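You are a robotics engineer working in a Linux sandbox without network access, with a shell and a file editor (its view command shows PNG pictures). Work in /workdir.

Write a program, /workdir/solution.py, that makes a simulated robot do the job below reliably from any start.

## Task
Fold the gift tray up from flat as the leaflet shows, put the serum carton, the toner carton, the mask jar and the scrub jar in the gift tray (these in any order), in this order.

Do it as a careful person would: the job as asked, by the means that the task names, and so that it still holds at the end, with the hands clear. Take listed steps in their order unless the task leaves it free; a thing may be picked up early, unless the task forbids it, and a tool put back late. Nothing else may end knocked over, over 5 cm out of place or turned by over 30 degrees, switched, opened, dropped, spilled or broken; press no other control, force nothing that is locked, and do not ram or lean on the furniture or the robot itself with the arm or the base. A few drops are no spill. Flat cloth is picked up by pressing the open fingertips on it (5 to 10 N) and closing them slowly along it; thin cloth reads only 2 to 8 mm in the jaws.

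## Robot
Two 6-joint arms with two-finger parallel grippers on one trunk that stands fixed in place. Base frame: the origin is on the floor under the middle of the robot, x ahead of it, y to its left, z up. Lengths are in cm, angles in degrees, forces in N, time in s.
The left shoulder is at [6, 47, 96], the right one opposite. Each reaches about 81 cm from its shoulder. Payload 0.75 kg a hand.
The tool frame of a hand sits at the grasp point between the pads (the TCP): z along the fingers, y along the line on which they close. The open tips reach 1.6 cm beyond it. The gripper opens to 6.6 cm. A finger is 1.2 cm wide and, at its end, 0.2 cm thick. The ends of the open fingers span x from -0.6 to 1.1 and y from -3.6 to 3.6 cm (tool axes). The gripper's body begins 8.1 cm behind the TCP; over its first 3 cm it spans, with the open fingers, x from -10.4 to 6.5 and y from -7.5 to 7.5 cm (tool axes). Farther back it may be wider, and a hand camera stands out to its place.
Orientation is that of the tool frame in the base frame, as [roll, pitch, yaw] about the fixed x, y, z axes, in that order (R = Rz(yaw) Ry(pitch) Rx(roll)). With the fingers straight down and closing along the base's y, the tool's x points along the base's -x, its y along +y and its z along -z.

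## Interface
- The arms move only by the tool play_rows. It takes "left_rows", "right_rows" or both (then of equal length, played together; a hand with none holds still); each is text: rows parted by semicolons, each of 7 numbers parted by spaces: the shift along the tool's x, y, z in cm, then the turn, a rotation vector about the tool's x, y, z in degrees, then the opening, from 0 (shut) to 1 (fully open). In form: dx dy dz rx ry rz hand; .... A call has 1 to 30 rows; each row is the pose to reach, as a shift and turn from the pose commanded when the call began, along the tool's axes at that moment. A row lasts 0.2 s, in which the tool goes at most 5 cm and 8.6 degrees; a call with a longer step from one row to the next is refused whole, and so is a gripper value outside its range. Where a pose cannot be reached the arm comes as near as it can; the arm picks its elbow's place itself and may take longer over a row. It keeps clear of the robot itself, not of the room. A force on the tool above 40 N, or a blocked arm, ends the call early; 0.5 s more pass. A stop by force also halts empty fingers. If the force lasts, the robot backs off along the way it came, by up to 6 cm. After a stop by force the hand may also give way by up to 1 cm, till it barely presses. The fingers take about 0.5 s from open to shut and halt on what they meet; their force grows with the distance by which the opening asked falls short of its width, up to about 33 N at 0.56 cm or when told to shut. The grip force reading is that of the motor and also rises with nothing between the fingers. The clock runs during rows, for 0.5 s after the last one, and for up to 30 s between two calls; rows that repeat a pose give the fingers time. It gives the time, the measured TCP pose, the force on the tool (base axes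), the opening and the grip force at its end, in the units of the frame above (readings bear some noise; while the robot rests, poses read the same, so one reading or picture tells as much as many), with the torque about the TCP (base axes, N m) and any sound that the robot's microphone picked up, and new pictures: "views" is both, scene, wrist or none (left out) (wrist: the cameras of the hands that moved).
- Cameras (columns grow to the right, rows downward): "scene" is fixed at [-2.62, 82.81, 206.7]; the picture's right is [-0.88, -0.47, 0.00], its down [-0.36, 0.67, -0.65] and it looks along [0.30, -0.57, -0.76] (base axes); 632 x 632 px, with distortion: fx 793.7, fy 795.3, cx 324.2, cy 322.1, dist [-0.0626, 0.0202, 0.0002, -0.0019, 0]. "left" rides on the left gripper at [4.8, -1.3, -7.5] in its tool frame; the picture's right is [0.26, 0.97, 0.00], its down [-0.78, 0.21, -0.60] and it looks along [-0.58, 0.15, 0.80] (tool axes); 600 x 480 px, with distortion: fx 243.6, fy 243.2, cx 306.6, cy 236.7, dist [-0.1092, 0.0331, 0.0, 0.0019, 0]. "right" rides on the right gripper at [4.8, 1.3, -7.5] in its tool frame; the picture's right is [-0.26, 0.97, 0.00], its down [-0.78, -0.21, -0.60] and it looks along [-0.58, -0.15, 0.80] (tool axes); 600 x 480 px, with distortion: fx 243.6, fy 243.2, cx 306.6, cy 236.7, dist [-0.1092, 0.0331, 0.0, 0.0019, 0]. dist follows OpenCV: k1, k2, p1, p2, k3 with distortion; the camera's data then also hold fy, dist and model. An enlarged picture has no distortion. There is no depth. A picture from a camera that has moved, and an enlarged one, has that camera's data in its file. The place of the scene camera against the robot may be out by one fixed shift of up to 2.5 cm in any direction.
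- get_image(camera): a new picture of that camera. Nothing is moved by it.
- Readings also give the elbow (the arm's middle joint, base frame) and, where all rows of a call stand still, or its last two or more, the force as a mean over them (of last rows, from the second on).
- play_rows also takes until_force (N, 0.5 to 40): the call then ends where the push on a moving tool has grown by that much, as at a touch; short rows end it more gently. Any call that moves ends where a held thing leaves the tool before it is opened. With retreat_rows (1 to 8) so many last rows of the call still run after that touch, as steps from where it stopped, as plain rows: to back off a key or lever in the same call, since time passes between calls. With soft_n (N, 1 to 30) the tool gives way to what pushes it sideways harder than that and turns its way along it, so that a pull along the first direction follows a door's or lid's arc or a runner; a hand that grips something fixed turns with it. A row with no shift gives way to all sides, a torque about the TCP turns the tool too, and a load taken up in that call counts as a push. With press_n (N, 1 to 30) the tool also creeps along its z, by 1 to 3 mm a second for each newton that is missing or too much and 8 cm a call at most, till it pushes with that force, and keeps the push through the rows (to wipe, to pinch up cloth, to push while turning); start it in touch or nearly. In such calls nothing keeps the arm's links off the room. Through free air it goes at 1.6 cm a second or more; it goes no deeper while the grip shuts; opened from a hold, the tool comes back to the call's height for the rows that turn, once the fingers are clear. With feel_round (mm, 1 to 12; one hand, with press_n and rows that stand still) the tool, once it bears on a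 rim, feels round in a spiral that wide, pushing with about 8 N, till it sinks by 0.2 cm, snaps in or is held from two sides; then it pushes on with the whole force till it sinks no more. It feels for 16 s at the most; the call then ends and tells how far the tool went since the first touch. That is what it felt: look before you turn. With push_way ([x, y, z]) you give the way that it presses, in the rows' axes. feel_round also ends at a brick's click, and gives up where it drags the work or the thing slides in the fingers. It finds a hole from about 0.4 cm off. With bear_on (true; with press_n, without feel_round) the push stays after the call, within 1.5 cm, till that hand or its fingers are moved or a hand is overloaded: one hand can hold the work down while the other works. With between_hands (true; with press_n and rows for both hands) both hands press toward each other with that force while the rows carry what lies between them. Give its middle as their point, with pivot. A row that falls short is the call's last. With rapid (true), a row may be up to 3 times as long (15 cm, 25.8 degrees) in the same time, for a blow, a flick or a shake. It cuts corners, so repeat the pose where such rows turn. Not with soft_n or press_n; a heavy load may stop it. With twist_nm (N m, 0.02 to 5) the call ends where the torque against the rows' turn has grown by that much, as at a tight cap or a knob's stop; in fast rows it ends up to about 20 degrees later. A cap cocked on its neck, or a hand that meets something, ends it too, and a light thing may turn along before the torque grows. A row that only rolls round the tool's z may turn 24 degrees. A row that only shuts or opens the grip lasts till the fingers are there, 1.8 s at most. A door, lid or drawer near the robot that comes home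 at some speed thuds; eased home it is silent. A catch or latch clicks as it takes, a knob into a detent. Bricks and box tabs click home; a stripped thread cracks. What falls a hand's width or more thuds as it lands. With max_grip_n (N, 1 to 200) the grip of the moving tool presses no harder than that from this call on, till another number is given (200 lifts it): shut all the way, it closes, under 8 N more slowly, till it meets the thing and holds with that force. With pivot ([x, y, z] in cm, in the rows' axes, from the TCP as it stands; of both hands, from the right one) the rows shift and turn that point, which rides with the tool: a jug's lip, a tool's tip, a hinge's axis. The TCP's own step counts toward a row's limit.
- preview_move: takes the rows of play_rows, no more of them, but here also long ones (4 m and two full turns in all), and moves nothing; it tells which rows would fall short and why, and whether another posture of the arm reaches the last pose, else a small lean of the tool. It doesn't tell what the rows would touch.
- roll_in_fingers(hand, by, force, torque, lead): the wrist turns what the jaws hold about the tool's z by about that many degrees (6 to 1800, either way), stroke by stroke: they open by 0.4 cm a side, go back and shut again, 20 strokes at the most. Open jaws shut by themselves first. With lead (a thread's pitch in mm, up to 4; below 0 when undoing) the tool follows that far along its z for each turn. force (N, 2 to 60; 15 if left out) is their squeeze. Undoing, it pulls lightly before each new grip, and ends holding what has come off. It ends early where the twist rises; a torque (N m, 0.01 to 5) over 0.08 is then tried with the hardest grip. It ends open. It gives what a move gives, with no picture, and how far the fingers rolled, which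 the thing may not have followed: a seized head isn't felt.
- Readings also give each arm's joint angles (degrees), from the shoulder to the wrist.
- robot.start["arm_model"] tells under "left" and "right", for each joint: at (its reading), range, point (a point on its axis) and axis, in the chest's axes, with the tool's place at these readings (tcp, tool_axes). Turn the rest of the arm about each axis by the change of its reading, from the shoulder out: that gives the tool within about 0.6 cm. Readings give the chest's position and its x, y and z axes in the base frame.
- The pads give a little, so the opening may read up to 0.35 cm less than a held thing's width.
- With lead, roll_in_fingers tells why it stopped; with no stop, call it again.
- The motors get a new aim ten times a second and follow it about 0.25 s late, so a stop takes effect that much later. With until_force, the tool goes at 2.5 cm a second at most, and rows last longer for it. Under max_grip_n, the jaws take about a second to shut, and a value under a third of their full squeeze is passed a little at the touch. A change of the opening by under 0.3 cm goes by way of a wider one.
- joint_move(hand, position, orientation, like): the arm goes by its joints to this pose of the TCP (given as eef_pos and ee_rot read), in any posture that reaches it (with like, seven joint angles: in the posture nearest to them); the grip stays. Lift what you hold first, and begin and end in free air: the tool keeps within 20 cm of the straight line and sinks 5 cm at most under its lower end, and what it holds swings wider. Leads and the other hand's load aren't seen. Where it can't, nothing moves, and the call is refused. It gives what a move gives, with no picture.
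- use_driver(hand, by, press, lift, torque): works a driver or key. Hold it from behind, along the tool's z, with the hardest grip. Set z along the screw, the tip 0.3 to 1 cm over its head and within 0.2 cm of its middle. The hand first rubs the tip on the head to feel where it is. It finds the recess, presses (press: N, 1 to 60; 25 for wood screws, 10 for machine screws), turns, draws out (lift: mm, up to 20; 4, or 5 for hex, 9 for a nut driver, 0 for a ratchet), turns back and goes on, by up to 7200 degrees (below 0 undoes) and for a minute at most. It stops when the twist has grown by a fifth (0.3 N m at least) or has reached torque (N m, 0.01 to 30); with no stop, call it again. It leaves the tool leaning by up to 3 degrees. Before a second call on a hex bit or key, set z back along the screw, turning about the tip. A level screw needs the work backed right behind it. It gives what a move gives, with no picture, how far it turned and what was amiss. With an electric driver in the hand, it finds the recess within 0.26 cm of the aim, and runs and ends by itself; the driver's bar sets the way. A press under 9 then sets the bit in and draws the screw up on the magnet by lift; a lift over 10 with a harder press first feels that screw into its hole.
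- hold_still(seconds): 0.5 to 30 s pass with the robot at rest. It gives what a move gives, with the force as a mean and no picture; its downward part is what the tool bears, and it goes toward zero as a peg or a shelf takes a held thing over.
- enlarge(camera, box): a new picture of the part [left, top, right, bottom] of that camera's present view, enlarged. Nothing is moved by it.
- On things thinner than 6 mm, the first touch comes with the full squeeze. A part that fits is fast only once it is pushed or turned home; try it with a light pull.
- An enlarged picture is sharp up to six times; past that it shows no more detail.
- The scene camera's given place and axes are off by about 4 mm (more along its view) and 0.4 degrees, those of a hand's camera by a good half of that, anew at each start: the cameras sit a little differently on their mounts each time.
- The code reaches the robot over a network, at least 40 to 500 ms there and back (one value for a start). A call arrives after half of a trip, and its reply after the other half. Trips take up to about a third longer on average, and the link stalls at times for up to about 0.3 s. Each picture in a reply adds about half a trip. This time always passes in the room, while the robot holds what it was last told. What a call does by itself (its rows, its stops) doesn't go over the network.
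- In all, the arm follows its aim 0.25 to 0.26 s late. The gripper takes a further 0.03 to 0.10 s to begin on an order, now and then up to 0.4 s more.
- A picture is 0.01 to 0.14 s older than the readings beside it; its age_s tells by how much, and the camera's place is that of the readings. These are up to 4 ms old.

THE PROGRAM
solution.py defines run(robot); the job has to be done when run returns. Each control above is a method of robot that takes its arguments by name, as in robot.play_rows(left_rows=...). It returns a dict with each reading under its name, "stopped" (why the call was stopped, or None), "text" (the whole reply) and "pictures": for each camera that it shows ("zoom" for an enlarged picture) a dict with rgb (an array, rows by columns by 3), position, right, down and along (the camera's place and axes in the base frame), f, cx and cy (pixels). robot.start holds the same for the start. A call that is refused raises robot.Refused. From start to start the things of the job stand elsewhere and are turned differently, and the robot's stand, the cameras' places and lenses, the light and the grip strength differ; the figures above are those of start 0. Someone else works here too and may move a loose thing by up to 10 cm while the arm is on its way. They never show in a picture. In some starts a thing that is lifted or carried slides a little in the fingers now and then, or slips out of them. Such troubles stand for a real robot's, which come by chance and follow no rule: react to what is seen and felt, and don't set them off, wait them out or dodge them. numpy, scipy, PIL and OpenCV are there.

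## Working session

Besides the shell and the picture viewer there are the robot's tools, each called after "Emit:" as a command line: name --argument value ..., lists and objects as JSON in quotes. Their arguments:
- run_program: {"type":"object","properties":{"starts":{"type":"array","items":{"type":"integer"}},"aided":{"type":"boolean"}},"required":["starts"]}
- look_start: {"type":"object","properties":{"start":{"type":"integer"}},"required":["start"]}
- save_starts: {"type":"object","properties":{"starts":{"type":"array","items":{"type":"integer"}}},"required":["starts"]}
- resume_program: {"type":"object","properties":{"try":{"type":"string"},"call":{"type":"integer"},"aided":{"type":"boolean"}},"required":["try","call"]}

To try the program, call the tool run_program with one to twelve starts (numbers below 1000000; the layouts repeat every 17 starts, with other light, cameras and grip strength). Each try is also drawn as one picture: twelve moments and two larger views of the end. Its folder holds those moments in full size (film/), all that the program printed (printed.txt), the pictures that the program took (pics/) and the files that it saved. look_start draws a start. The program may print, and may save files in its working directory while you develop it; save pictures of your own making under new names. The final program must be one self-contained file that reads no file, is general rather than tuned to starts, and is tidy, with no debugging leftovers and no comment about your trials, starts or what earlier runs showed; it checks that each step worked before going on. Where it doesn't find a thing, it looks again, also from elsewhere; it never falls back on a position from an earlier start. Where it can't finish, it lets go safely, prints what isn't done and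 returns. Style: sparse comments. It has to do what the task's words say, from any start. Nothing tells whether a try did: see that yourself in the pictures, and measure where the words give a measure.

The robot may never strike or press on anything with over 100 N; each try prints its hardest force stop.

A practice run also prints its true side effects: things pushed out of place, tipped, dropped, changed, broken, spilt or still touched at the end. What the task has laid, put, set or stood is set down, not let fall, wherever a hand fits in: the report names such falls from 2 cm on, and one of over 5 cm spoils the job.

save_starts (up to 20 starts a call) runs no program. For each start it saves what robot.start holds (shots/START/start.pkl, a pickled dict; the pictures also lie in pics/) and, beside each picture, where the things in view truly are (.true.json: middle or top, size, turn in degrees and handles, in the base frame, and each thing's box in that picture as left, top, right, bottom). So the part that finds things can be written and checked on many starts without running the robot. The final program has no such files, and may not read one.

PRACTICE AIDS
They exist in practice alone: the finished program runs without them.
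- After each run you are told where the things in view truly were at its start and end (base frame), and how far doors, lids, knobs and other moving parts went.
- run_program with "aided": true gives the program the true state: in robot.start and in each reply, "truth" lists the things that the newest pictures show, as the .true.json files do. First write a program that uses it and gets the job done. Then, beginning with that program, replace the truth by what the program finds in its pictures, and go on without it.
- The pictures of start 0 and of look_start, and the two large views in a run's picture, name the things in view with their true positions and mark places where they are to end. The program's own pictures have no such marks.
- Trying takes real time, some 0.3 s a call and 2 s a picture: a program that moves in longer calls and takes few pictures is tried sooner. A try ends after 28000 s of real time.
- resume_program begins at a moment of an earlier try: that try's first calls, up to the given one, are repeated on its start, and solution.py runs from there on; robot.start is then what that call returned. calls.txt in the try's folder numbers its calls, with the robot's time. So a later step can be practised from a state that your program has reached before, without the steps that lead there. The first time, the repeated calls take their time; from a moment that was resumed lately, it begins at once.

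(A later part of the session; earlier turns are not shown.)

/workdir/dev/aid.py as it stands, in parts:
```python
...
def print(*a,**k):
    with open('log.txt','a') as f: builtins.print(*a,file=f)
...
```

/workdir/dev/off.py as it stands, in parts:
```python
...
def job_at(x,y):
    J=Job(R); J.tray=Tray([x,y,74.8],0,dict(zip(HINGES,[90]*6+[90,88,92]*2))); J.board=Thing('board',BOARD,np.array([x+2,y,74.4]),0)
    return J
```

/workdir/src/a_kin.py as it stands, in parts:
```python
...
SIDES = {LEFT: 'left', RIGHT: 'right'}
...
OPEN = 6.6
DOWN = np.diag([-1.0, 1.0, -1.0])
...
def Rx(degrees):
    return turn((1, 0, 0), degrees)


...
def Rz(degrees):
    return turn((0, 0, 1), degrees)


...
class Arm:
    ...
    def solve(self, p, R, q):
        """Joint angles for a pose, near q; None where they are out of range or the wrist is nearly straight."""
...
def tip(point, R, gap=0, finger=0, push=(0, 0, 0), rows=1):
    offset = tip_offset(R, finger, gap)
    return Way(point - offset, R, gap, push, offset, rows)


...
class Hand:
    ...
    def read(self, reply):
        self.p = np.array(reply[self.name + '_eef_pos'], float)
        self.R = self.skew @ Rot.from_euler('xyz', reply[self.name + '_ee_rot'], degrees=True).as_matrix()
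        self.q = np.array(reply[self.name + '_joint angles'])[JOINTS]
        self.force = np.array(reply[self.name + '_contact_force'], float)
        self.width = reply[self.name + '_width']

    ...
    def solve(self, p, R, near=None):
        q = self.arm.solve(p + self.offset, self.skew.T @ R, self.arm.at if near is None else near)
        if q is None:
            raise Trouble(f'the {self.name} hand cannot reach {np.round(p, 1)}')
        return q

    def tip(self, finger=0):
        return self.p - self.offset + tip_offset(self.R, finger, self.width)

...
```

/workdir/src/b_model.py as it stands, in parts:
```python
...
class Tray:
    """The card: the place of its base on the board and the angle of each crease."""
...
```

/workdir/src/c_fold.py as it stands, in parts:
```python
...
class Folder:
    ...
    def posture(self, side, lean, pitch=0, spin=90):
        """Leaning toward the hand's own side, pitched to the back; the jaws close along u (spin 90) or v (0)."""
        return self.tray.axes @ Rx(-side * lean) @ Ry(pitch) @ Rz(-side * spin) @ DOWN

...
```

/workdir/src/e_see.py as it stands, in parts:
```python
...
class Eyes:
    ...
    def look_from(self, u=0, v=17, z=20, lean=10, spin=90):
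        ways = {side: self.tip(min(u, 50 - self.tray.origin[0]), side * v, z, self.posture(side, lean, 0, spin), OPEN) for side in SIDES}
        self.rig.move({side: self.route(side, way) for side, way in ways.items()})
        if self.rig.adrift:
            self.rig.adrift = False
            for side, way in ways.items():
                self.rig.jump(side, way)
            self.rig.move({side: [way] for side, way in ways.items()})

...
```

```bash
cd /workdir; cat src/a_kin.py src/b_model.py
```

```text
"""Folds the gift tray up from its flat blank and packs the two cartons and the two jars into it."""
import re
from collections import Counter
from functools import partial
from itertools import islice

import cv2
import numpy as np
from scipy.spatial import cKDTree
from scipy.spatial.transform import Rotation as Rot

LEFT, RIGHT, SCENE = 1, -1, 0
FRONT, BACK = -1, 1
SIDES = {LEFT: 'left', RIGHT: 'right'}
JOINTS = [0, 1, 3, 4, 5, 6]
STIFFNESS = np.array([70, 265, 227, 10, 37, 10.0])  # N m per radian
OPEN = 6.6
DOWN = np.diag([-1.0, 1.0, -1.0])
UP = np.array([0, 0, 1.0])


class Trouble(Exception):
    """A move could not be made as planned; the step may be tried again."""


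class GiveUp(Exception):
    """The job cannot be finished."""


def sin(degrees):
    return np.sin(np.radians(degrees))


def cos(degrees):
    return np.cos(np.radians(degrees))


def turn(axis, degrees):
    x, y, z = axis
    K = np.array([[0, -z, y], [z, 0, -x], [-y, x, 0]])
    return np.eye(3) + sin(degrees) * K + (1 - cos(degrees)) * K @ K


def Rx(degrees):
    return turn((1, 0, 0), degrees)


def Ry(degrees):
    return turn((0, 1, 0), degrees)


def Rz(degrees):
    return turn((0, 0, 1), degrees)


def rotvec(R):
    return np.degrees(cv2.Rodrigues(R)[0].ravel())


def rotation(vector):
    return cv2.Rodrigues(np.radians(np.asarray(vector, float)))[0]


def grid(*ranges):
    return np.stack(np.meshgrid(*ranges), axis=-1).reshape(-1, len(ranges))


# ---------------------------------------------------------------- arms

class Arm:
    def __init__(self, model, chest):
        self.at = np.array(model['at'])[JOINTS]
        self.range = np.array(model['range'])[JOINTS]
        self.axis = np.array(model['axis'])[JOINTS]
        self.axis /= np.linalg.norm(self.axis, axis=1)[:, None]
        self.point = np.array(model['point'])[JOINTS] + chest
        self.tcp = np.array(model['tcp']) + chest
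        self.tool = Rot.from_matrix(np.array(model['tool_axes']).T).as_matrix()

    def chain(self, q):
        R, t, axes, points = np.eye(3), np.zeros(3), [], []
        for axis, point, change in zip(self.axis, self.point, q - self.at):
            axis, point = R @ axis, R @ point + t
            axes.append(axis)
            points.append(point)
            Q = rotation(axis * change)
            R, t = Q @ R, Q @ (t - point) + point
        return R @ self.tcp + t, R @ self.tool, np.array(axes), np.array(points)

    def pose(self, q):
        return self.chain(q)[:2]

    def spans(self, way):
        """Whether the wrist is within reach and the hand clear of the robot's stand."""
        return np.linalg.norm(way.p - 20 * way.R[:, 2] - self.point[1]) < 59.3 and min(way.p[0], way.p[0] - 15 * way.R[0, 2]) > 24

    def solve(self, p, R, q):
        """Joint angles for a pose, near q; None where they are out of range or the wrist is nearly straight."""
        for _ in range(40):
            x, M, axes, points = self.chain(q)
            error = np.r_[p - x, 20 * np.radians(rotvec(R @ M.T))]
            if np.abs(error).max() < 0.003:
                inside = (q > self.range[:, 0] + 2).all() and (q < self.range[:, 1] - 2).all()
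                return q if inside and q[4] > 8 else None
            J = np.vstack([np.cross(axes, x - points).T, 20 * axes.T])
            step = np.degrees(np.linalg.solve(J.T @ J + 0.05 * np.eye(6), J.T @ error))
            q = q + step * min(1, 25 / np.abs(step).max())
        return None

    def aim(self, q, way, wrench):
        """The pose to command so that the soft joints, moving this way under this load, come to q."""
        x, _, axes, points = self.chain(q)
        lever = np.einsum('ij,ij->i', np.cross(x - points, -UP), axes) / 50
        load = 0.35 * lever[1] + 0.65 * np.cross(points[4] - points[1], -UP) @ axes[1] / 50
        sag = np.array([0, 0.1 - 1.28 * load, -0.5, 0.04 - 1.2 * lever[3], -1.2 * lever[4], 0])
        friction = np.array([0.22, 0.75 * load, 0.42, 0.12, 0.1, 0.22])
        torque = (np.cross(axes, x - points) @ wrench[:3] + axes @ wrench[3:]) / 100
        return self.pose(q + sag + friction * way + np.degrees(torque / STIFFNESS))


class Way:
    """A waypoint: the TCP's pose, the opening in cm, and a push to exert at a point beside the TCP."""

    def __init__(self, p, R, gap, push=(0, 0, 0), lever=(0, 0, 0), rows=1):
        self.p, self.R, self.gap, self.rows = np.array(p, float), R, gap, rows
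        self.wrench = np.r_[push, np.cross(lever, push)]


def tip_offset(R, finger, gap):
    """From the TCP to the lowest corner of a fingertip; finger is its side on the tool's y."""
    return R @ [0.25, finger * gap / 2, 1.6] - UP * (0.7 * abs(R[2, 0]) + 0.1 * abs(R[2, 1]))


def tip(point, R, gap=0, finger=0, push=(0, 0, 0), rows=1):
    offset = tip_offset(R, finger, gap)
    return Way(point - offset, R, gap, push, offset, rows)


BODY = np.vstack([np.reshape(np.meshgrid(*[np.linspace(a, b, int((b - a) / 1.8) + 2) for a, b in zip(low, high)]), (3, -1)).T
                  for low, high in (((-3, -7.5, -11), (3, 7.5, -8.1)), ((-10.6, -2.7, -15), (-3, 2.7, -8.1)),
                                    ((3, -2.2, -10), (6.6, 2.2, -6.6)), ((-3.5, -3.5, -22), (3.5, 3.5, -11)))])
FINGER = np.array([(x, y, 1.6 - back) for back in np.arange(0, 9.8, 0.8)
                   for x in (-0.6 - 0.3 * back, 0.25, 1.1 + 0.15 * back) for y in (0, 0.2 + 0.23 * back)])


def hand_points(p, R, gap):
    """Points on the surface of a hand: fingers, rail, cameras and motor."""
    finger = FINGER + [0, gap / 2, 0]
    return p + np.vstack([BODY, finger, finger * [1, -1, 1]]) @ R.T


class Hand:
    def __init__(self, side, start):
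        self.name = SIDES[side]
        self.arm = Arm(start['arm_model'][self.name], np.array(start['chest position']))
        self.offset, self.skew = np.zeros(3), np.eye(3)  # how the readings differ from the fingers' true pose
        self.clicks = 0
        self.read(start)
        self.gap = min(OPEN, self.width)
        self.rest()

    def read(self, reply):
        self.p = np.array(reply[self.name + '_eef_pos'], float)
        self.R = self.skew @ Rot.from_euler('xyz', reply[self.name + '_ee_rot'], degrees=True).as_matrix()
        self.q = np.array(reply[self.name + '_joint angles'])[JOINTS]
        self.force = np.array(reply[self.name + '_contact_force'], float)
        self.width = reply[self.name + '_width']

    def rest(self, command=None):
        self.goal, self.way, self.wrench = self.q, np.zeros(6), np.zeros(6)
        self.command = command or self.arm.aim(self.q, self.way, self.wrench)

    def pose(self, q):
        p, R = self.arm.pose(q)
        return p - self.offset, self.skew @ R

    def solve(self, p, R, near=None):
        q = self.arm.solve(p + self.offset, self.skew.T @ R, self.arm.at if near is None else near)
        if q is None:
            raise Trouble(f'the {self.name} hand cannot reach {np.round(p, 1)}')
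        return q

    def tip(self, finger=0):
        return self.p - self.offset + tip_offset(self.R, finger, self.width)

    def laden(self):
        return self.gap == 0 and self.width > 2.8

    def reaches(self, ways):
        q = self.arm.at
        for way in ways:
            q = self.arm.solve(way.p + self.offset, self.skew.T @ way.R, q)
            if q is None or q[4] < 13:
                return False
        return True

    def plan(self, ways, step):
        """Joint angles, opening and wrench for each row on straight lines through the waypoints."""
        p, R = self.pose(self.goal)
        q, gap, wrench, path = self.goal, self.gap, self.wrench, []
        for way in ways:
            shift, spin = way.p - p, rotvec(R.T @ way.R)
            rows = int(np.ceil(max(np.linalg.norm(shift) / step, np.linalg.norm(spin) / 7, way.rows,
                                   np.linalg.norm((way.wrench - wrench)[:3]) / 5)))
            for f in np.arange(1, rows + 1) / rows:
                q = self.solve(p + shift * f, R @ rotation(spin * f), q)
                path.append((q, gap + (way.gap - gap) * f, wrench + (way.wrench - wrench) * f))
            p, R, gap, wrench = way.p, way.R, way.gap, way.wrench
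        return path

    def commands(self, path):
        out = []
        for q, gap, self.wrench in path:
            self.way = np.clip(self.way + (q - self.goal) / 0.08, -1, 1)
            self.goal = q
            out.append((*self.arm.aim(q, self.way, self.wrench), gap))
        return out

    def spaced(self, commands):
        """The commands with more put between those that lie farther apart than a row may go."""
        (p0, R0), out = self.command, []
        for p, R, gap in commands:
            spin = rotvec(R0.T @ R)
            parts = int(max(np.linalg.norm(p - p0) / 4.8, np.linalg.norm(spin) / 8.3)) + 1
            out += [(p0 + (p - p0) * f, R0 @ rotation(spin * f), gap) for f in np.arange(1, parts + 1) / parts]
            p0, R0 = p, R
        return out

    def rows(self, commands):
        """The opening goes in twentieths, since a smaller change would make the jaws open wider first."""
        p0, R0 = self.command
        rows = [[*(R0.T @ (p - p0)), *rotvec(R0.T @ R), np.clip(round(20 * gap / OPEN) / 20, 0, 1)] for p, R, gap in commands]
        self.command, self.gap = commands[-1][:2], commands[-1][2]
        return ';'.join(' '.join(f'{x:.3f}' for x in row) for row in rows)


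class Rig:
    def __init__(self, robot):
        self.robot = robot
        self.hands = {side: Hand(side, robot.start) for side in SIDES}
        self.adrift = True  # whether the commanded poses are only roughly known

    def call(self, control, **arguments):
        try:
            reply = getattr(self.robot, control)(**arguments)
        except self.robot.Refused as refusal:
            raise Trouble(str(refusal))
        if 'left_eef_pos' in reply:
            for hand in self.hands.values():
                hand.read(reply)
        return reply

    def jump(self, side, way):
        hand = self.hands[side]
        q = hand.solve(way.p, way.R)
        p, R = hand.arm.pose(q)
        self.call('joint_move', hand=hand.name, position=p.tolist(), like=np.insert(q, 2, 0).tolist(),
                  orientation=Rot.from_matrix(R).as_euler('xyz', degrees=True).tolist())
        hand.rest((p, R))

    def move(self, ways, step=3.5, carrying=False, **options):
        """Moves the hands, given as {side: waypoints}, together."""
        paths = {self.hands[side]: self.hands[side].plan(some, step) for side, some in ways.items()}
        commands = {hand: hand.commands(path) for hand, path in paths.items()}
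        while any(commands.values()):
            commands = {hand: hand.spaced(some or [(*hand.command, hand.gap)]) for hand, some in commands.items()}
            count = min(30, max(map(len, commands.values())))
            rows = {hand.name + '_rows': hand.rows((some + some[-1:] * count)[:count]) for hand, some in commands.items()}
            reply = self.call('play_rows', **rows, **options)
            stopped = reply['stopped']
            for hand in paths:
                hand.clicks += ''.join(re.findall('heard:.*', reply['text'])).count('click')
            self.adrift |= bool(stopped) or 'out of reach' in reply['text']
            if stopped:
                row = re.search(r'row (\d+)', stopped)
                if carrying or not row or 'left the tool' not in stopped:
                    for hand in self.hands.values():
                        hand.rest()
                    raise Trouble(stopped)
                # Card that springs out of the jaws ends the call and takes the push off both hands.
                count = int(row[1])
                for hand in self.hands.values():
                    some = commands.get(hand, [(*hand.command, hand.gap)])
                    commands[hand] = some + some[-1:] * max(0, count + 1 - len(some))
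                    hand.command = hand.arm.aim(hand.q, np.zeros(6), np.zeros(6))
            commands = {hand: some[count:] for hand, some in commands.items()}


# ---------------------------------------------------------------- the things

HALF_WIDTH, HALF_LENGTH, WALL, CARD = 7.15, 12.55, 5.0, 0.3
BOARD = (36, 72, 0.8)
CARTON, JAR = (10, 3.5, 3.5), (4.3, 4.3, 4)
WALLS = [('wall', wall) for wall in (FRONT, BACK)]
EARS = [('ear', side, wall) for side in (RIGHT, LEFT) for wall in (FRONT, BACK)]
FLAPS = {side: [(part, side) for part in ('outer', 'top', 'inner')] for side in (RIGHT, LEFT)}
HINGES = WALLS + EARS + FLAPS[RIGHT] + FLAPS[LEFT]
CLOSED = (90, 88, 92)


def flap_shapes(side):
    """The shapes in which an end flap comes to rest, from closed to flat."""
    return [dict(zip(FLAPS[side], angles)) for angles in (CLOSED, (48, 48, 5), (52, 45, 72), (18, 0, 0), (0, 0, 0))]


def raised(wall):
    """A long wall as it stands after creasing, with its ears splayed out."""
    return {('wall', wall): 92, ('ear', LEFT, wall): -40, ('ear', RIGHT, wall): -40}


def strip(length, near, far, start=0):
    return np.array([(start, -near), (length, -far), (length, far), (start, near)])


TAB = np.array([(4.82, 2.4), (5.12, 2.6), (5.12, 4.95), (4.82, 5.15)])
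PANELS = {'base': strip(HALF_WIDTH, HALF_LENGTH, HALF_LENGTH, -HALF_WIDTH), 'wall': strip(WALL, 12.3, 12.3),
          'ear': np.array([(0, 0.27), (6.2, 0.27), (6.6, 0.7), (6.6, 3.22), (4.15, 4.52), (0, 4.78)]),
          'outer': strip(5.15, 7.23, 7.23), 'top': strip(0.63, 6.83, 6.83),
          'inner': np.vstack([(0, -6.82), (4.82, -6.55), TAB[::-1] * [1, -1], TAB, (4.82, 6.55), (0, 6.82)])}
SHAPES = [PANELS['base']] + [PANELS[hinge[0]] for hinge in HINGES]


class Tray:
    """The card: the place of its base on the board and the angle of each crease."""

    def __init__(self, origin, yaw, angle=None):
        self.origin, self.yaw, self.angle = np.array(origin, float), yaw, dict(angle or dict.fromkeys(HINGES, 0))
        self.axes = Rz(yaw)

    def vector(self):
        return np.array([*self.origin, self.yaw, *(self.angle[hinge] for hinge in HINGES)], float)

    @staticmethod
    def of(vector):
        return Tray(vector[:3], vector[3], zip(HINGES, vector[4:]))

    def bent(self, angle):
        return Tray(self.origin, self.yaw, {**self.angle, **angle})

    def frames(self):
        """For each panel its origin, the direction away from its crease and the direction along it."""
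        u, v, z = self.axes.T
        middle = self.origin + z * CARD / 2
        frames = {'base': (middle, u, v)}
        for wall in FRONT, BACK:
            a, foot = self.angle['wall', wall], middle + wall * HALF_WIDTH * u
            up, inward = wall * cos(a) * u + sin(a) * z, cos(a) * z - wall * sin(a) * u
            frames['wall', wall] = foot, up, v
            for side in SIDES:
                a = self.angle['ear', side, wall]
                frames['ear', side, wall] = foot + side * 12.3 * v, side * cos(a) * v + sin(a) * inward, up
        for side in SIDES:
            a, foot = 0, middle + side * HALF_LENGTH * v
            for hinge in FLAPS[side]:
                a += self.angle[hinge]
                frames[hinge] = foot, side * cos(a) * v + sin(a) * z, u
                foot = foot + PANELS[hinge[0]][1, 0] * frames[hinge][1]
        return np.array([frames[key] for key in ['base'] + HINGES])

    def place(self, panels, spots):
        """Spots on panels, given by their numbers, in the base frame."""
        frames = self.frames()[panels]
        return frames[..., 0, :] + spots[:, :1] * frames[..., 1, :] + spots[:, 1:] * frames[..., 2, :]

    def closed(self, side):
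        """An end wall stays upright only while its tabs hold it."""
        return self.angle['outer', side] > 78

    def open_ears(self, wall):
        return [side for side in (RIGHT, LEFT) if self.angle['ear', side, wall] < 68 and self.angle['outer', side] < 33]

    def settled(self):
        """The tray with its creases within what the card allows."""
        tray = self.bent({hinge: np.clip(self.angle[hinge], -50 if hinge in EARS else 0, 98) for hinge in HINGES})
        for side in filter(self.closed, SIDES):
            tray = tray.bent(dict(zip(FLAPS[side][1:], CLOSED[1:])))
        return tray

    def flap_edge(self, side):
        angles = np.cumsum([self.angle[hinge] for hinge in FLAPS[side]])
        lengths = np.array([5.15, 0.63, 4.82])
        return HALF_LENGTH + lengths @ cos(angles), CARD / 2 + lengths @ sin(angles)

    def holds(self, thing):
        if thing.centre is None or not (self.closed(LEFT) and self.closed(RIGHT)):
            return False
        return (abs((thing.outline() - self.origin) @ self.axes)[:, :2] < (HALF_WIDTH + 0.5, HALF_LENGTH)).all()

    def walls(self):
        boxes = [((sign * HALF_WIDTH, 0, 2.6), (0.4, 25, 5.2)) for sign in (-1, 1)]
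        boxes += [((0, sign * 12.2, 2.7), (14.4, 1, 5.4)) for sign in (-1, 1)]
        return [Thing('wall', size, self.origin + self.axes @ centre, self.yaw) for centre, size in boxes]


class Thing:
    """A box or an upright cylinder."""

    def __init__(self, name, size, centre=None, yaw=0):
        self.name, self.size, self.centre, self.yaw = name, np.array(size, float), centre, yaw
        self.round, self.seen, self.score, self.missed = 'jar' in name, False, 0, []

    def moved(self, centre, yaw):
        return Thing(self.name, self.size, centre, yaw)

    def note(self, found, score, least):
        self.seen = score > least
        if self.seen:
            self.centre, self.yaw, self.score = found.centre, found.yaw, score

    def distance(self, points):
        local = np.abs((points - self.centre) @ Rz(self.yaw))
        if self.round:
            local = np.c_[np.hypot(local[:, 0], local[:, 1]), np.zeros(len(local)), local[:, 2]]
        beyond = local - self.size / 2
        return np.linalg.norm(np.maximum(beyond, 0), axis=1) + np.minimum(beyond.max(axis=1), 0)

    def rim(self):
        """Spots round its middle and their outward normals, in its own axes."""
        if self.round:
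            normals = np.array([(cos(a), sin(a), 0) for a in range(0, 360, 15)])
            return normals * self.size / 2, normals
        spots = [(x, y, 0) for x in np.linspace(-0.85, 0.85, 8) for y in (-1, 1)] + [(x, y, 0) for x in (-1, 1) for y in (-0.5, -0.2, 0.2, 0.5)]
        return spots * self.size / 2, np.trunc(spots)

    def outline(self):
        spots = self.rim()[0] if self.round else [(x, y, 0) for x in np.linspace(-1, 1, 7) for y in (-1, 1)] * self.size / 2
        return self.centre + spots @ Rz(self.yaw).T
```

```bash
cd /workdir; cat src/d_pack.py dev/off.py dev/dbg.py; cp dev/sol_093.py solution.py
```

```text
# ---------------------------------------------------------------- moving the goods

CARRY, HOVER = 7.0, 4.5


class Grip:
    """A hand's posture at a thing. Pitch is about the closing line and stays the same while the thing is held."""

    def __init__(self, centre, azimuth, pitch, roll):
        self.centre, self.azimuth, self.pitch, self.roll = centre, azimuth, pitch, roll
        self.rise = max(0.55, 0.2 + abs(roll) / 22)

    def way(self, height, gap, rows=1):
        frame = Rz(self.azimuth) @ Rx(self.roll)
        p = self.centre + frame @ UP * (self.rise + min(height, HOVER)) + UP * max(0, height - HOVER)
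        return Way(p, frame @ Ry(self.pitch) @ DOWN, gap, rows=rows)


class Packer:
    def obstacles(self, but):
        things = [thing for thing in self.goods if thing.name != but.name and thing.centre is not None]
        return things + (self.tray.walls() if self.tray.angle['wall', FRONT] > 45 else [])

    def room(self, ways, things=None):
        """How near the hand comes to anything at the waypoints."""
        things = self.goods if things is None else things
        points = np.vstack([hand_points(way.p, way.R, way.gap) for way in ways])
        low = min((way.p + BODY @ way.R.T)[:, 2].min() for way in ways) - self.tray.origin[2] - 1
        points = points[points[:, 2] < self.tray.origin[2] + 8]
        return min([thing.distance(points).min() for thing in things if thing.centre is not None and len(points)] + [3, low])

    def best_grip(self, side, thing, centre, azimuths, pitch, rolls, gap):
        """The most upright grip at this place that the hand reaches with room to spare, and its cost."""
        hand, best, things = self.rig.hands[side], (np.inf, None), self.obstacles(thing)
        for roll in rolls:
            for azimuth, cost in azimuths:
                cost += abs(roll) / 4
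                grip = Grip(centre, azimuth, pitch, roll)
                ways = [grip.way(height, gap) for height in (CARRY + 2, HOVER, 2, 0)]
                if cost >= best[0] or not hand.arm.spans(ways[0]) or not hand.arm.spans(ways[-1]):
                    continue
                cost += 12 * max(0, 0.9 - self.room(ways, things))
                if cost < best[0] and hand.reaches([ways[0], ways[-1]]):
                    best = cost, grip
        return best

    def plan_transfer(self, thing, places):
        """The hand and its grips to take a thing to the cheapest of the places, given as (centre, yaw, cost)."""
        best = np.inf, None
        turns = range(0, 360, 20) if thing.round else (0, 180)
        for side in SIDES:
            for pitch in (0, -10, 10, -20, 20, -28, 28, -35, 35, -42, 42):
                cost = abs(pitch) / 12
                if cost >= best[0]:
                    continue
                more, pick = self.best_grip(side, thing, thing.centre, [(thing.yaw + a, abs(sin((thing.yaw + a) / 2))) for a in turns],
                                            pitch, [0] if thing.round else [0, -7, 7, -14, 14, -21, 21, -28, 28], OPEN)
                for centre, yaw, extra in places:
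                    if cost + more + extra >= best[0]:
                        continue
                    last, put = self.best_grip(side, thing, centre, [(yaw + a, abs(sin((yaw + a - pick.azimuth) / 2))) for a in turns],
                                               pitch, [0, -6, 6, -12, 12], thing.size[1] + 1)
                    if cost + more + extra + last < best[0]:
                        best = cost + more + extra + last, (side, pick, put)
        return best

    def route(self, side, way):
        """Waypoints to a pose by even turns of the joints, without sinking on the way."""
        hand = self.rig.hands[side]
        q, z, ways = hand.solve(way.p, way.R), hand.pose(hand.goal)[0][2], []
        parts = int(np.abs(q - hand.goal).max() / 20) + 1
        for f in np.arange(1, parts + 1) / parts:
            p, R = hand.pose(hand.goal + (q - hand.goal) * f)
            ways.append(Way([*p[:2], max(p[2], z + (way.p[2] - z) * f)], R, way.gap))
        return ways

    def travel(self, side, way, **options):
        self.go(side, self.route(side, way), 3, **options)

    def stand_by(self, side):
        self.travel(side, Way([36, side * 38, self.tray.origin[2] + 22], Rz(-side * 45) @ DOWN, OPEN))

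    def approach(self, thing, places):
        """Brings a hand over a thing, following it if it has been moved; returns the hand and its two grips."""
        for _ in range(4):
            plan = self.plan_transfer(thing, places)[1]
            if not plan:
                raise Trouble(f'there is no way to move the {thing.name}')
            side, pick, put = plan
            was = thing.moved(thing.centre, thing.yaw)
            self.stand_by(-side)
            self.travel(side, pick.way(CARRY + 2, OPEN))
            self.go(side, [pick.way(HOVER, OPEN)])
            self.inspect(side, thing)
            swing = 0 if thing.round else (thing.yaw - was.yaw + 90) % 180 - 90
            if np.linalg.norm(thing.centre - was.centre) < 2 and abs(swing) < 12:
                pick.centre, pick.azimuth, put.rise = thing.centre, pick.azimuth + swing, pick.rise
                return side, pick, put
            self.go(side, [pick.way(CARRY + 2, OPEN)])
        raise Trouble(f'the {thing.name} keeps moving')

    def set_down(self, side, grip):
        hand = self.rig.hands[side]
        self.travel(side, grip.way(CARRY, 0), carrying=True)
        self.go(side, [grip.way(HOVER, 0), grip.way(3, 0)], 1.2, carrying=True)
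        if hand.force[2] > 15:
            raise Trouble('something lies where the load is to go')
        self.go(side, [grip.way(-0.2, 0)], 0.6, carrying=True)
        gap = hand.width + 1.1
        self.go(side, [grip.way(-0.2, gap), grip.way(-0.2, gap, 3), grip.way(HOVER, gap), grip.way(CARRY + 2, gap)], 1.5)

    def transfer(self, thing, places):
        """Takes a thing to one of the places and sets it down there, or else back where it was."""
        thing.seen = False
        side, pick, put = self.approach(thing, places)
        hand, thing.seen = self.rig.hands[side], False
        self.go(side, [pick.way(HOVER - 0.5, OPEN), pick.way(0, OPEN)], 1.2)
        self.go(side, [pick.way(0, 0, 5), pick.way(0, 0, 2)])
        if not -0.6 < hand.width - thing.size[1] < 0.9:
            self.go(side, [pick.way(0, OPEN, 3)])
            raise Trouble(f'the {thing.name} is not in the jaws')
        try:
            self.go(side, [pick.way(HOVER, 0), pick.way(CARRY, 0)], 1.5, carrying=True)
            self.set_down(side, put)
        except Trouble:
            if hand.laden():
                self.let_go(side, CARRY + 1)
                self.set_down(side, pick)
            raise
        thing.centre, thing.yaw = put.centre, put.azimuth

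    def in_the_way(self, thing, pull, margin=0):
        """Whether a thing lies where the card or the fingers will go, the blank being drawn forward by pull."""
        u, v, _ = np.array([self.local(p) for p in thing.outline()]).T
        zones = ((-16, 17, 13), (-14, 14.5, 20.5), (-8.5, 10, 25.5), (-4.5, 6.5, 29))
        if pull:
            zones = [(front - pull, back - pull, half) for front, back, half in zones] + [(-12.5, 12.5, 19), (-8, 11, 25)]
        return any(((u > front - margin) & (u < back + margin) & (abs(v) < half + margin)).any() for front, back, half in zones)

    def free_places(self, thing, step):
        """The thing at places on the board that have space round them, and that space."""
        others = self.obstacles(thing)
        for u, v, yaw in grid(np.arange(-14, 16.1, step), np.arange(-33, 33.1, step), (0,) if thing.round else (0, 45, 90, 135)):
            centre = self.board.centre + Rz(self.board.yaw) @ [u, v, (BOARD[2] + thing.size[2]) / 2]
            there = thing.moved(centre, self.board.yaw + yaw)
            space = min([5] + [other.distance(there.outline()).min() for other in others])
            if space > 2.5 and centre[0] > 29 and not self.tray.holds(there):
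                yield there, space

    def park(self, thing, pull):
        """Moves a thing to a place that the folding leaves alone."""
        places = [(there.centre, there.yaw, np.linalg.norm(there.centre - thing.centre) / 12 + max(0, there.centre[0] - 52) / 4 + 5 - space)
                  for there, space in self.free_places(thing, 1.5)
                  if abs(self.local(there.centre)[1]) > 15 and not self.in_the_way(there, pull, 1.2)]
        self.transfer(thing, sorted(places, key=lambda place: place[2])[:12])

    def relay(self, thing, places):
        """Sets a thing down between the arms, where a new grip can take it on to one of the places."""
        stops = sorted(self.free_places(thing, 3), key=lambda stop: np.hypot(*stop[0].centre[:2] - (35, 0)) - 2 * stop[1])[:40]
        stops = [(there.centre, there.yaw, self.plan_transfer(there, places)[0]) for there, _ in stops]
        self.transfer(thing, [stop for stop in stops if stop[2] < np.inf])

    def slots(self, thing):
        spots = [(-2.5, 0), (3.3, 0)] if thing.round else [(0.4, 7.3), (0.4, -7.3)]
        return np.array([self.at(u, v, CARD + thing.size[2] / 2) for u, v in spots])

    def astray(self, thing):
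        """Whether a thing in the tray takes up room that is meant for another."""
        askew = not thing.round and abs(sin(thing.yaw - self.tray.yaw)) > 0.3
        return askew or np.linalg.norm(self.slots(thing) - thing.centre, axis=1).min() > 2

    def pack(self, thing):
        if not thing.seen:
            raise Trouble(f'the {thing.name} is not to be seen')
        packed = [other for other in self.goods if other is not thing and self.tray.holds(other)]
        places = [(centre, self.tray.yaw, 0) for centre in self.slots(thing) if all(other.distance(centre[None])[0] > 1 for other in packed)]
        if self.plan_transfer(thing, places)[1]:
            self.transfer(thing, places)
        else:
            self.relay(thing, places)
import pickle,time
exec(open('/workdir/solution.py').read().split('# ======== development')[0])
np.set_printoptions(precision=1, suppress=True, linewidth=200)
class R:
    start=pickle.load(open('/workdir/shots/13/start.pkl','rb'))
def job_at(x,y):
    J=Job(R); J.tray=Tray([x,y,74.8],0,dict(zip(HINGES,[90]*6+[90,88,92]*2))); J.board=Thing('board',BOARD,np.array([x+2,y,74.4]),0)
    return J

# ======== development wrapper
import pickle,sys,builtins,traceback
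np.set_printoptions(precision=1, suppress=True, linewidth=200)
def log(*a):
    with open('log.txt','a') as f: builtins.print(*a,file=f)
def print(*a):
    log('!!',*a); builtins.print(*[str(x)[:110] for x in a])
KEYS={'front wall':('wall',-1),'back wall':('wall',1)}
for s,n in SIDES.items():
    KEYS.update({n+' front ear':('ear',s,-1),n+' back ear':('ear',s,1),n+' outer wall':('outer',s),n+' wall top':('top',s),n+' inner wall':('inner',s)})
SHORT={k:''.join(w[0] for w in n.split()) for n,k in KEYS.items()}
_Rig=Rig
class Rig(_Rig):
    def __init__(S,robot):
        _Rig.__init__(S,robot); S.truth={}; S.n=0; S.t=0; S.pics=[]
    def call(S,control,**a):
        r=_Rig.call(S,control,**a); S.n+=1; S.t=r.get('time',S.t)
        for t in r.get('truth') or []: S.truth[t['name']]=t
        for l in r['text'].split('\n'):
            if not re.match(r'(time|left|right|chest|stops so far|taken|[0-9.]+ times|$)',l) or 'short' in l or 'reach' in l: log('   >>',l[:200])
        return r
    def ang(S):
        if 'gift tray' not in S.truth: return ''
        T=S.truth['gift tray']
        return ' '.join(f"{''.join(w[0] for w in n.split()[2:])}={t['now']:.0f}" for n,t in sorted(S.truth.items()) if abs(t.get('now',0))>1.5)+f" T{T['centre'][0]},{T['centre'][1]},{T['yaw']+90:.0f}"
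    def move(S,ways,step=3.5,**o):
        f=sys._getframe(1)
        while f.f_code.co_name in('go','travel'): f=f.f_back
        try: return _Rig.move(S,ways,step,**o)
        finally:
            if f.f_code.co_name not in ('look_from','stand_by'):
              for s in ways:
                H=S.hands[s]
                log(f'[{S.n}] {f.f_code.co_name} {H.name[0]} {S.job.local(H.tip(-1))}{S.job.local(H.tip(1)) if H.width>0.3 else ""} w{H.width:.2f} e{H.p-H.arm.pose(H.goal)[0]} o{H.offset[2]:.1f} F{H.force.round()} q5={H.q[4]:.0f}',S.ang())
_View=View
class View(_View):
    def __init__(S,picture,*a):
        _View.__init__(S,picture,*a); S.args=({**picture,'rgb':cv2.imencode('.png',picture['rgb'])[1]},*a)
_follow=follow_tray; _locate=locate; K=[0]
def dump(views,**k):
    K[0]+=1; pickle.dump(dict(views=[(v.args,v.error) for v in views],**k),open(f'v{K[0]:03d}.pkl','wb')); return K[0]
def follow_tray(views,tray,outcomes,held=False):
    t,w=_follow(views,tray,outcomes,held)
    k=dump(views,was=tray.vector(),outcomes=outcomes,held=held,tray=t.vector(),truth=JOB.rig.truth)
    log(f'LOOK v{k} t={JOB.rig.t:.0f} {t.vector()[:4]} w={w:.3f}',' '.join(f'{SHORT[h]}={t.angle[h]:.0f}' for h in HINGES if abs(t.angle[h])>3),'|',JOB.rig.ang())
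    return t,w
def locate(views,thing,centres,yaws,level):
    f,sc=_locate(views,thing,centres,yaws,level); t=JOB.rig.truth.get(thing.name)
    k=dump(views,name=thing.name,size=thing.size,found=(f.centre,f.yaw),centres=centres) if len(views)==1 or sc<0.5 else ''
    log(f'SPOT v{k} {thing.name} n={len(views)} {f.centre} {f.yaw:.0f} s={sc:.2f}',(t['centre'],t['yaw']) if t else '')
    return f,sc
_Job=Job
class Job(_Job):
    def __init__(S,robot):
        global JOB
        _Job.__init__(S,robot); S.rig.job=JOB=S
    def calibrate(S):
        ok=_Job.calibrate(S); log('CAL',ok,S.tray.vector()[:4],*S.errors.values(),S.rig.ang()); return ok
    def next_step(S,stuck):
        s=_Job.next_step(S,stuck)
        if s: log('STEP',s[0],S.tries[s[0]]+1)
        return s
    def work(S):
        try: _Job.work(S)
        except (Trouble,GiveUp): raise
        except Exception: log(traceback.format_exc()); builtins.print(traceback.format_exc()[-400:])
        builtins.print('retried:',{k:v for k,v in S.tries.items() if v>1+('end' in k or 'front wall' in k)})
```

```bash
cd /workdir; python3 - <<'E'
import re
p='src/e_see.py'; s=open(p).read()
old="""        ways = {side: self.tip(min(u, 50 - self.tray.origin[0]), side * v, z, self.posture(side, lean, 0, spin), OPEN) for side in SIDES}
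"""
new="""        axes = Rz(np.clip(self.tray.yaw, -8, 8))
        u = np.clip(self.tray.origin[0] + u, 31, 50) - self.tray.origin[0]
        ways = {side: tip(self.tray.origin + axes @ [u, side * v, z], axes @ Rx(-side * lean) @ Rz(-side * spin) @ DOWN, OPEN) for side in SIDES}
"""
assert old in s
open(p,'w').write(s.replace(old,new))
E
./mk3; cat > /tmp/t.py <<'E'
exec(open('/workdir/dev/off.py').read())
import itertools
poses=[(0,17,20,10,90),(3,22,23,5,90),(-3,14,22,15,90),(2, 36, 22, 0,90), (-6, 30, 21, 0, 0), (8, 30, 21, 0, 0), (0, 42, 24, 0, 30), (0, 14, 22, 5, 30)]
bad=Counter()
for x,y,yaw in itertools.product((32,36,42,48,53),(-15,-8,0,8,15),(-8,0,8)):
    J=job_at(x,y); J.tray=Tray(J.tray.origin,yaw)
    for P in poses:
        u,v,z,lean,spin=P
        axes=Rz(yaw); u=np.clip(x+u,31,50)-x
        for side in SIDES:
            w=tip(J.tray.origin+axes@[u,side*v,z],axes@Rx(-side*lean)@Rz(-side*spin)@DOWN,OPEN)
            try: J.rig.hands[side].solve(w.p,w.R)
            except Trouble: print(x,y,yaw,P,side,w.p)
E
python3 /tmp/t.py; grep -h "^CAL True" runs/*/log.txt | awk '{print $NF}' | sort | uniq | head -60; ls runs | tail -30
```

```text
36 -15 -8 (0, 14, 22, 5, 30) 1 [38.2 -1.2 98.4]
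36 15 8 (0, 14, 22, 5, 30) -1 [38.2  1.2 98.4]
42 -15 -8 (3, 22, 23, 5, 90) 1 [48.   6.3 99.5]
42 -15 -8 (8, 30, 21, 0, 0) 1 [54.3 13.6 97.4]
42 -15 -8 (0, 14, 22, 5, 30) 1 [44.2 -1.2 98.4]
42 -15 0 (0, 14, 22, 5, 30) 1 [42.2 -1.  98.4]
42 -15 8 (0, 14, 22, 5, 30) 1 [40.3 -1.1 98.4]
42 15 -8 (0, 14, 22, 5, 30) -1 [40.3  1.1 98.4]
42 15 0 (0, 14, 22, 5, 30) -1 [42.2  1.  98.4]
42 15 8 (3, 22, 23, 5, 90) -1 [48.  -6.3 99.5]
42 15 8 (8, 30, 21, 0, 0) -1 [ 54.3 -13.6  97.4]
42 15 8 (0, 14, 22, 5, 30) -1 [44.2  1.2 98.4]
48 -15 -8 (0, 17, 20, 10, 90) 1 [50.4  1.9 96.5]
48 -15 -8 (3, 22, 23, 5, 90) 1 [53.   6.4 99.5]
48 -15 -8 (-3, 14, 22, 15, 90) 1 [47.  -0.5 98.6]
48 -15 -8 (8, 30, 21, 0, 0) 1 [54.4 14.4 97.4]
48 -15 -8 (0, 14, 22, 5, 30) 1 [50.2 -1.2 98.4]
48 -15 0 (0, 17, 20, 10, 90) 1 [48.   2.  96.5]
48 -15 0 (3, 22, 23, 5, 90) 1 [50.   6.9 99.5]
48 -15 0 (-3, 14, 22, 15, 90) 1 [45.  -0.8 98.6]
48 -15 0 (0, 14, 22, 5, 30) 1 [48.2 -1.  98.4]
48 -15 8 (0, 17, 20, 10, 90) 1 [45.6  1.9 96.5]
48 -15 8 (3, 22, 23, 5, 90) 1 [46.9  7.  99.5]
48 -15 8 (-3, 14, 22, 15, 90) 1 [43.1 -1.4 98.6]
48 -15 8 (0, 14, 22, 5, 30) 1 [46.3 -1.1 98.4]
48 -8 -8 (3, 22, 23, 5, 90) 1 [53.  13.4 99.5]
48 -8 -8 (0, 14, 22, 5, 30) 1 [50.2  5.8 98.4]
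48 -8 0 (0, 14, 22, 5, 30) 1 [48.2  6.  98.4]
48 8 0 (0, 14, 22, 5, 30) -1 [48.2 -6.  98.4]
48 8 8 (3, 22, 23, 5, 90) -1 [ 53.  -13.4  99.5]
48 8 8 (0, 14, 22, 5, 30) -1 [50.2 -5.8 98.4]
48 15 -8 (0, 17, 20, 10, 90) -1 [45.6 -1.9 96.5]
48 15 -8 (3, 22, 23, 5, 90) -1 [46.9 -7.  99.5]
48 15 -8 (-3, 14, 22, 15, 90) -1 [43.1  1.4 98.6]
48 15 -8 (0, 14, 22, 5, 30) -1 [46.3  1.1 98.4]
48 15 0 (0, 17, 20, 10, 90) -1 [48.  -2.  96.5]
48 15 0 (3, 22, 23, 5, 90) -1 [50.  -6.9 99.5]
48 15 0 (-3, 14, 22, 15, 90) -1 [45.   0.8 98.6]
48 15 0 (0, 14, 22, 5, 30) -1 [48.2  1.  98.4]
48 15 8 (0, 17, 20, 10, 90) -1 [50.4 -1.9 96.5]
48 15 8 (3, 22, 23, 5, 90) -1 [53.  -6.4 99.5]
48 15 8 (-3, 14, 22, 15, 90) -1 [47.   0.5 98.6]
48 15 8 (8, 30, 21, 0, 0) -1 [ 54.4 -14.4  97.4]
48 15 8 (0, 14, 22, 5, 30) -1 [50.2  1.2 98.4]
53 -15 -8 (0, 17, 20, 10, 90) 1 [52.4  2.3 96.5]
53 -15 -8 (3, 22, 23, 5, 90) 1 [53.1  7.1 99.5]
53 -15 -8 (-3, 14, 22, 15, 90) 1 [52.  -0.5 98.6]
53 -15 -8 (8, 30, 21, 0, 0) 1 [54.5 15.1 97.4]
53 -15 -8 (0, 14, 22, 5, 30) 1 [52.2 -0.7 98.4]
53 -15 0 (0, 17, 20, 10, 90) 1 [50.   2.  96.5]
53 -15 0 (3, 22, 23, 5, 90) 1 [50.   6.9 99.5]
53 -15 0 (-3, 14, 22, 15, 90) 1 [50.  -0.8 98.6]
53 -15 0 (0, 14, 22, 5, 30) 1 [50.2 -1.  98.4]
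53 -15 8 (0, 17, 20, 10, 90) 1 [47.7  1.4 96.5]
53 -15 8 (3, 22, 23, 5, 90) 1 [47.   6.3 99.5]
53 -15 8 (-3, 14, 22, 15, 90) 1 [48.1 -1.4 98.6]
53 -15 8 (0, 14, 22, 5, 30) 1 [48.3 -1.5 98.4]
53 -8 -8 (0, 17, 20, 10, 90) 1 [52.4  9.3 96.5]
53 -8 -8 (3, 22, 23, 5, 90) 1 [53.1 14.1 99.5]
53 -8 -8 (-3, 14, 22, 15, 90) 1 [52.   6.5 98.6]
53 -8 -8 (0, 14, 22, 5, 30) 1 [52.2  6.3 98.4]
53 -8 0 (-3, 14, 22, 15, 90) 1 [50.   6.2 98.6]
53 -8 0 (0, 14, 22, 5, 30) 1 [50.2  6.  98.4]
53 -8 8 (0, 14, 22, 5, 30) 1 [48.3  5.5 98.4]
53 8 -8 (0, 14, 22, 5, 30) -1 [48.3 -5.5 98.4]
53 8 0 (-3, 14, 22, 15, 90) -1 [50.  -6.2 98.6]
53 8 0 (0, 14, 22, 5, 30) -1 [50.2 -6.  98.4]
53 8 8 (0, 17, 20, 10, 90) -1 [52.4 -9.3 96.5]
53 8 8 (3, 22, 23, 5, 90) -1 [ 53.1 -14.1  99.5]
53 8 8 (-3, 14, 22, 15, 90) -1 [52.  -6.5 98.6]
53 8 8 (0, 14, 22, 5, 30) -1 [52.2 -6.3 98.4]
53 15 -8 (0, 17, 20, 10, 90) -1 [47.7 -1.4 96.5]
53 15 -8 (3, 22, 23, 5, 90) -1 [47.  -6.3 99.5]
53 15 -8 (-3, 14, 22, 15, 90) -1 [48.1  1.4 98.6]
53 15 -8 (0, 14, 22, 5, 30) -1 [48.3  1.5 98.4]
53 15 0 (0, 17, 20, 10, 90) -1 [50.  -2.  96.5]
53 15 0 (3, 22, 23, 5, 90) -1 [50.  -6.9 99.5]
53 15 0 (-3, 14, 22, 15, 90) -1 [50.   0.8 98.6]
53 15 0 (0, 14, 22, 5, 30) -1 [50.2  1.  98.4]
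53 15 8 (0, 17, 20, 10, 90) -1 [52.4 -2.3 96.5]
53 15 8 (3, 22, 23, 5, 90) -1 [53.1 -7.1 99.5]
53 15 8 (-3, 14, 22, 15, 90) -1 [52.   0.5 98.6]
53 15 8 (8, 30, 21, 0, 0) -1 [ 54.5 -15.1  97.4]
53 15 8 (0, 14, 22, 5, 30) -1 [52.2  0.7 98.4]
T38.6,-2.1,0
T38.6,-9.3,-1
T38.7,-9.3,-1
T39.0,-5.0,1
T39.1,-9.4,0
T39.2,6.1,2
T39.2,6.2,2
T39.4,7.7,1
T39.5,-2.9,0
T39.5,5.7,0
T39.5,7.0,0
T39.6,-2.9,0
T39.6,-3.0,0
T39.6,-3.1,-1
T39.7,3.5,0
T39.8,-3.3,0
T39.8,3.3,0
T39.8,5.7,0
T39.8,6.9,-1
T39.8,7.0,-1
T39.9,-3.2,0
T39.9,2.4,-1
T39.9,6.9,0
T40.0,5.8,0
T40.3,-4.2,0
T40.8,-5.7,2
T40.9,-10.8,2
T41.9,1.5,0
T41.9,1.6,0
T41.9,1.7,-1
T42.4,1.6,0
T43.8,-9.3,1
T45.1,3.4,1
T45.8,-4.1,2
T45.8,-4.2,2
T46.1,-2.9,2
T46.1,6.9,-1
T50.0,-3.4,-1
T50.0,5.8,0
T51.9,1.5,0
085_start149
086_start136
086_start137
086_start138
086_start151
086_start152
087_start139
087_start153
087_start155
087_start168
088_start140
088_start141
088_start142
088_start143
088_start144
089_start145
089_start146
089_start147
089_start148
090_start146
091_start146
092_start146
093_start1003
093_start1004
093_start1005
093_start1006
093_start1007
093_start1008
094_start1007
tmp
```

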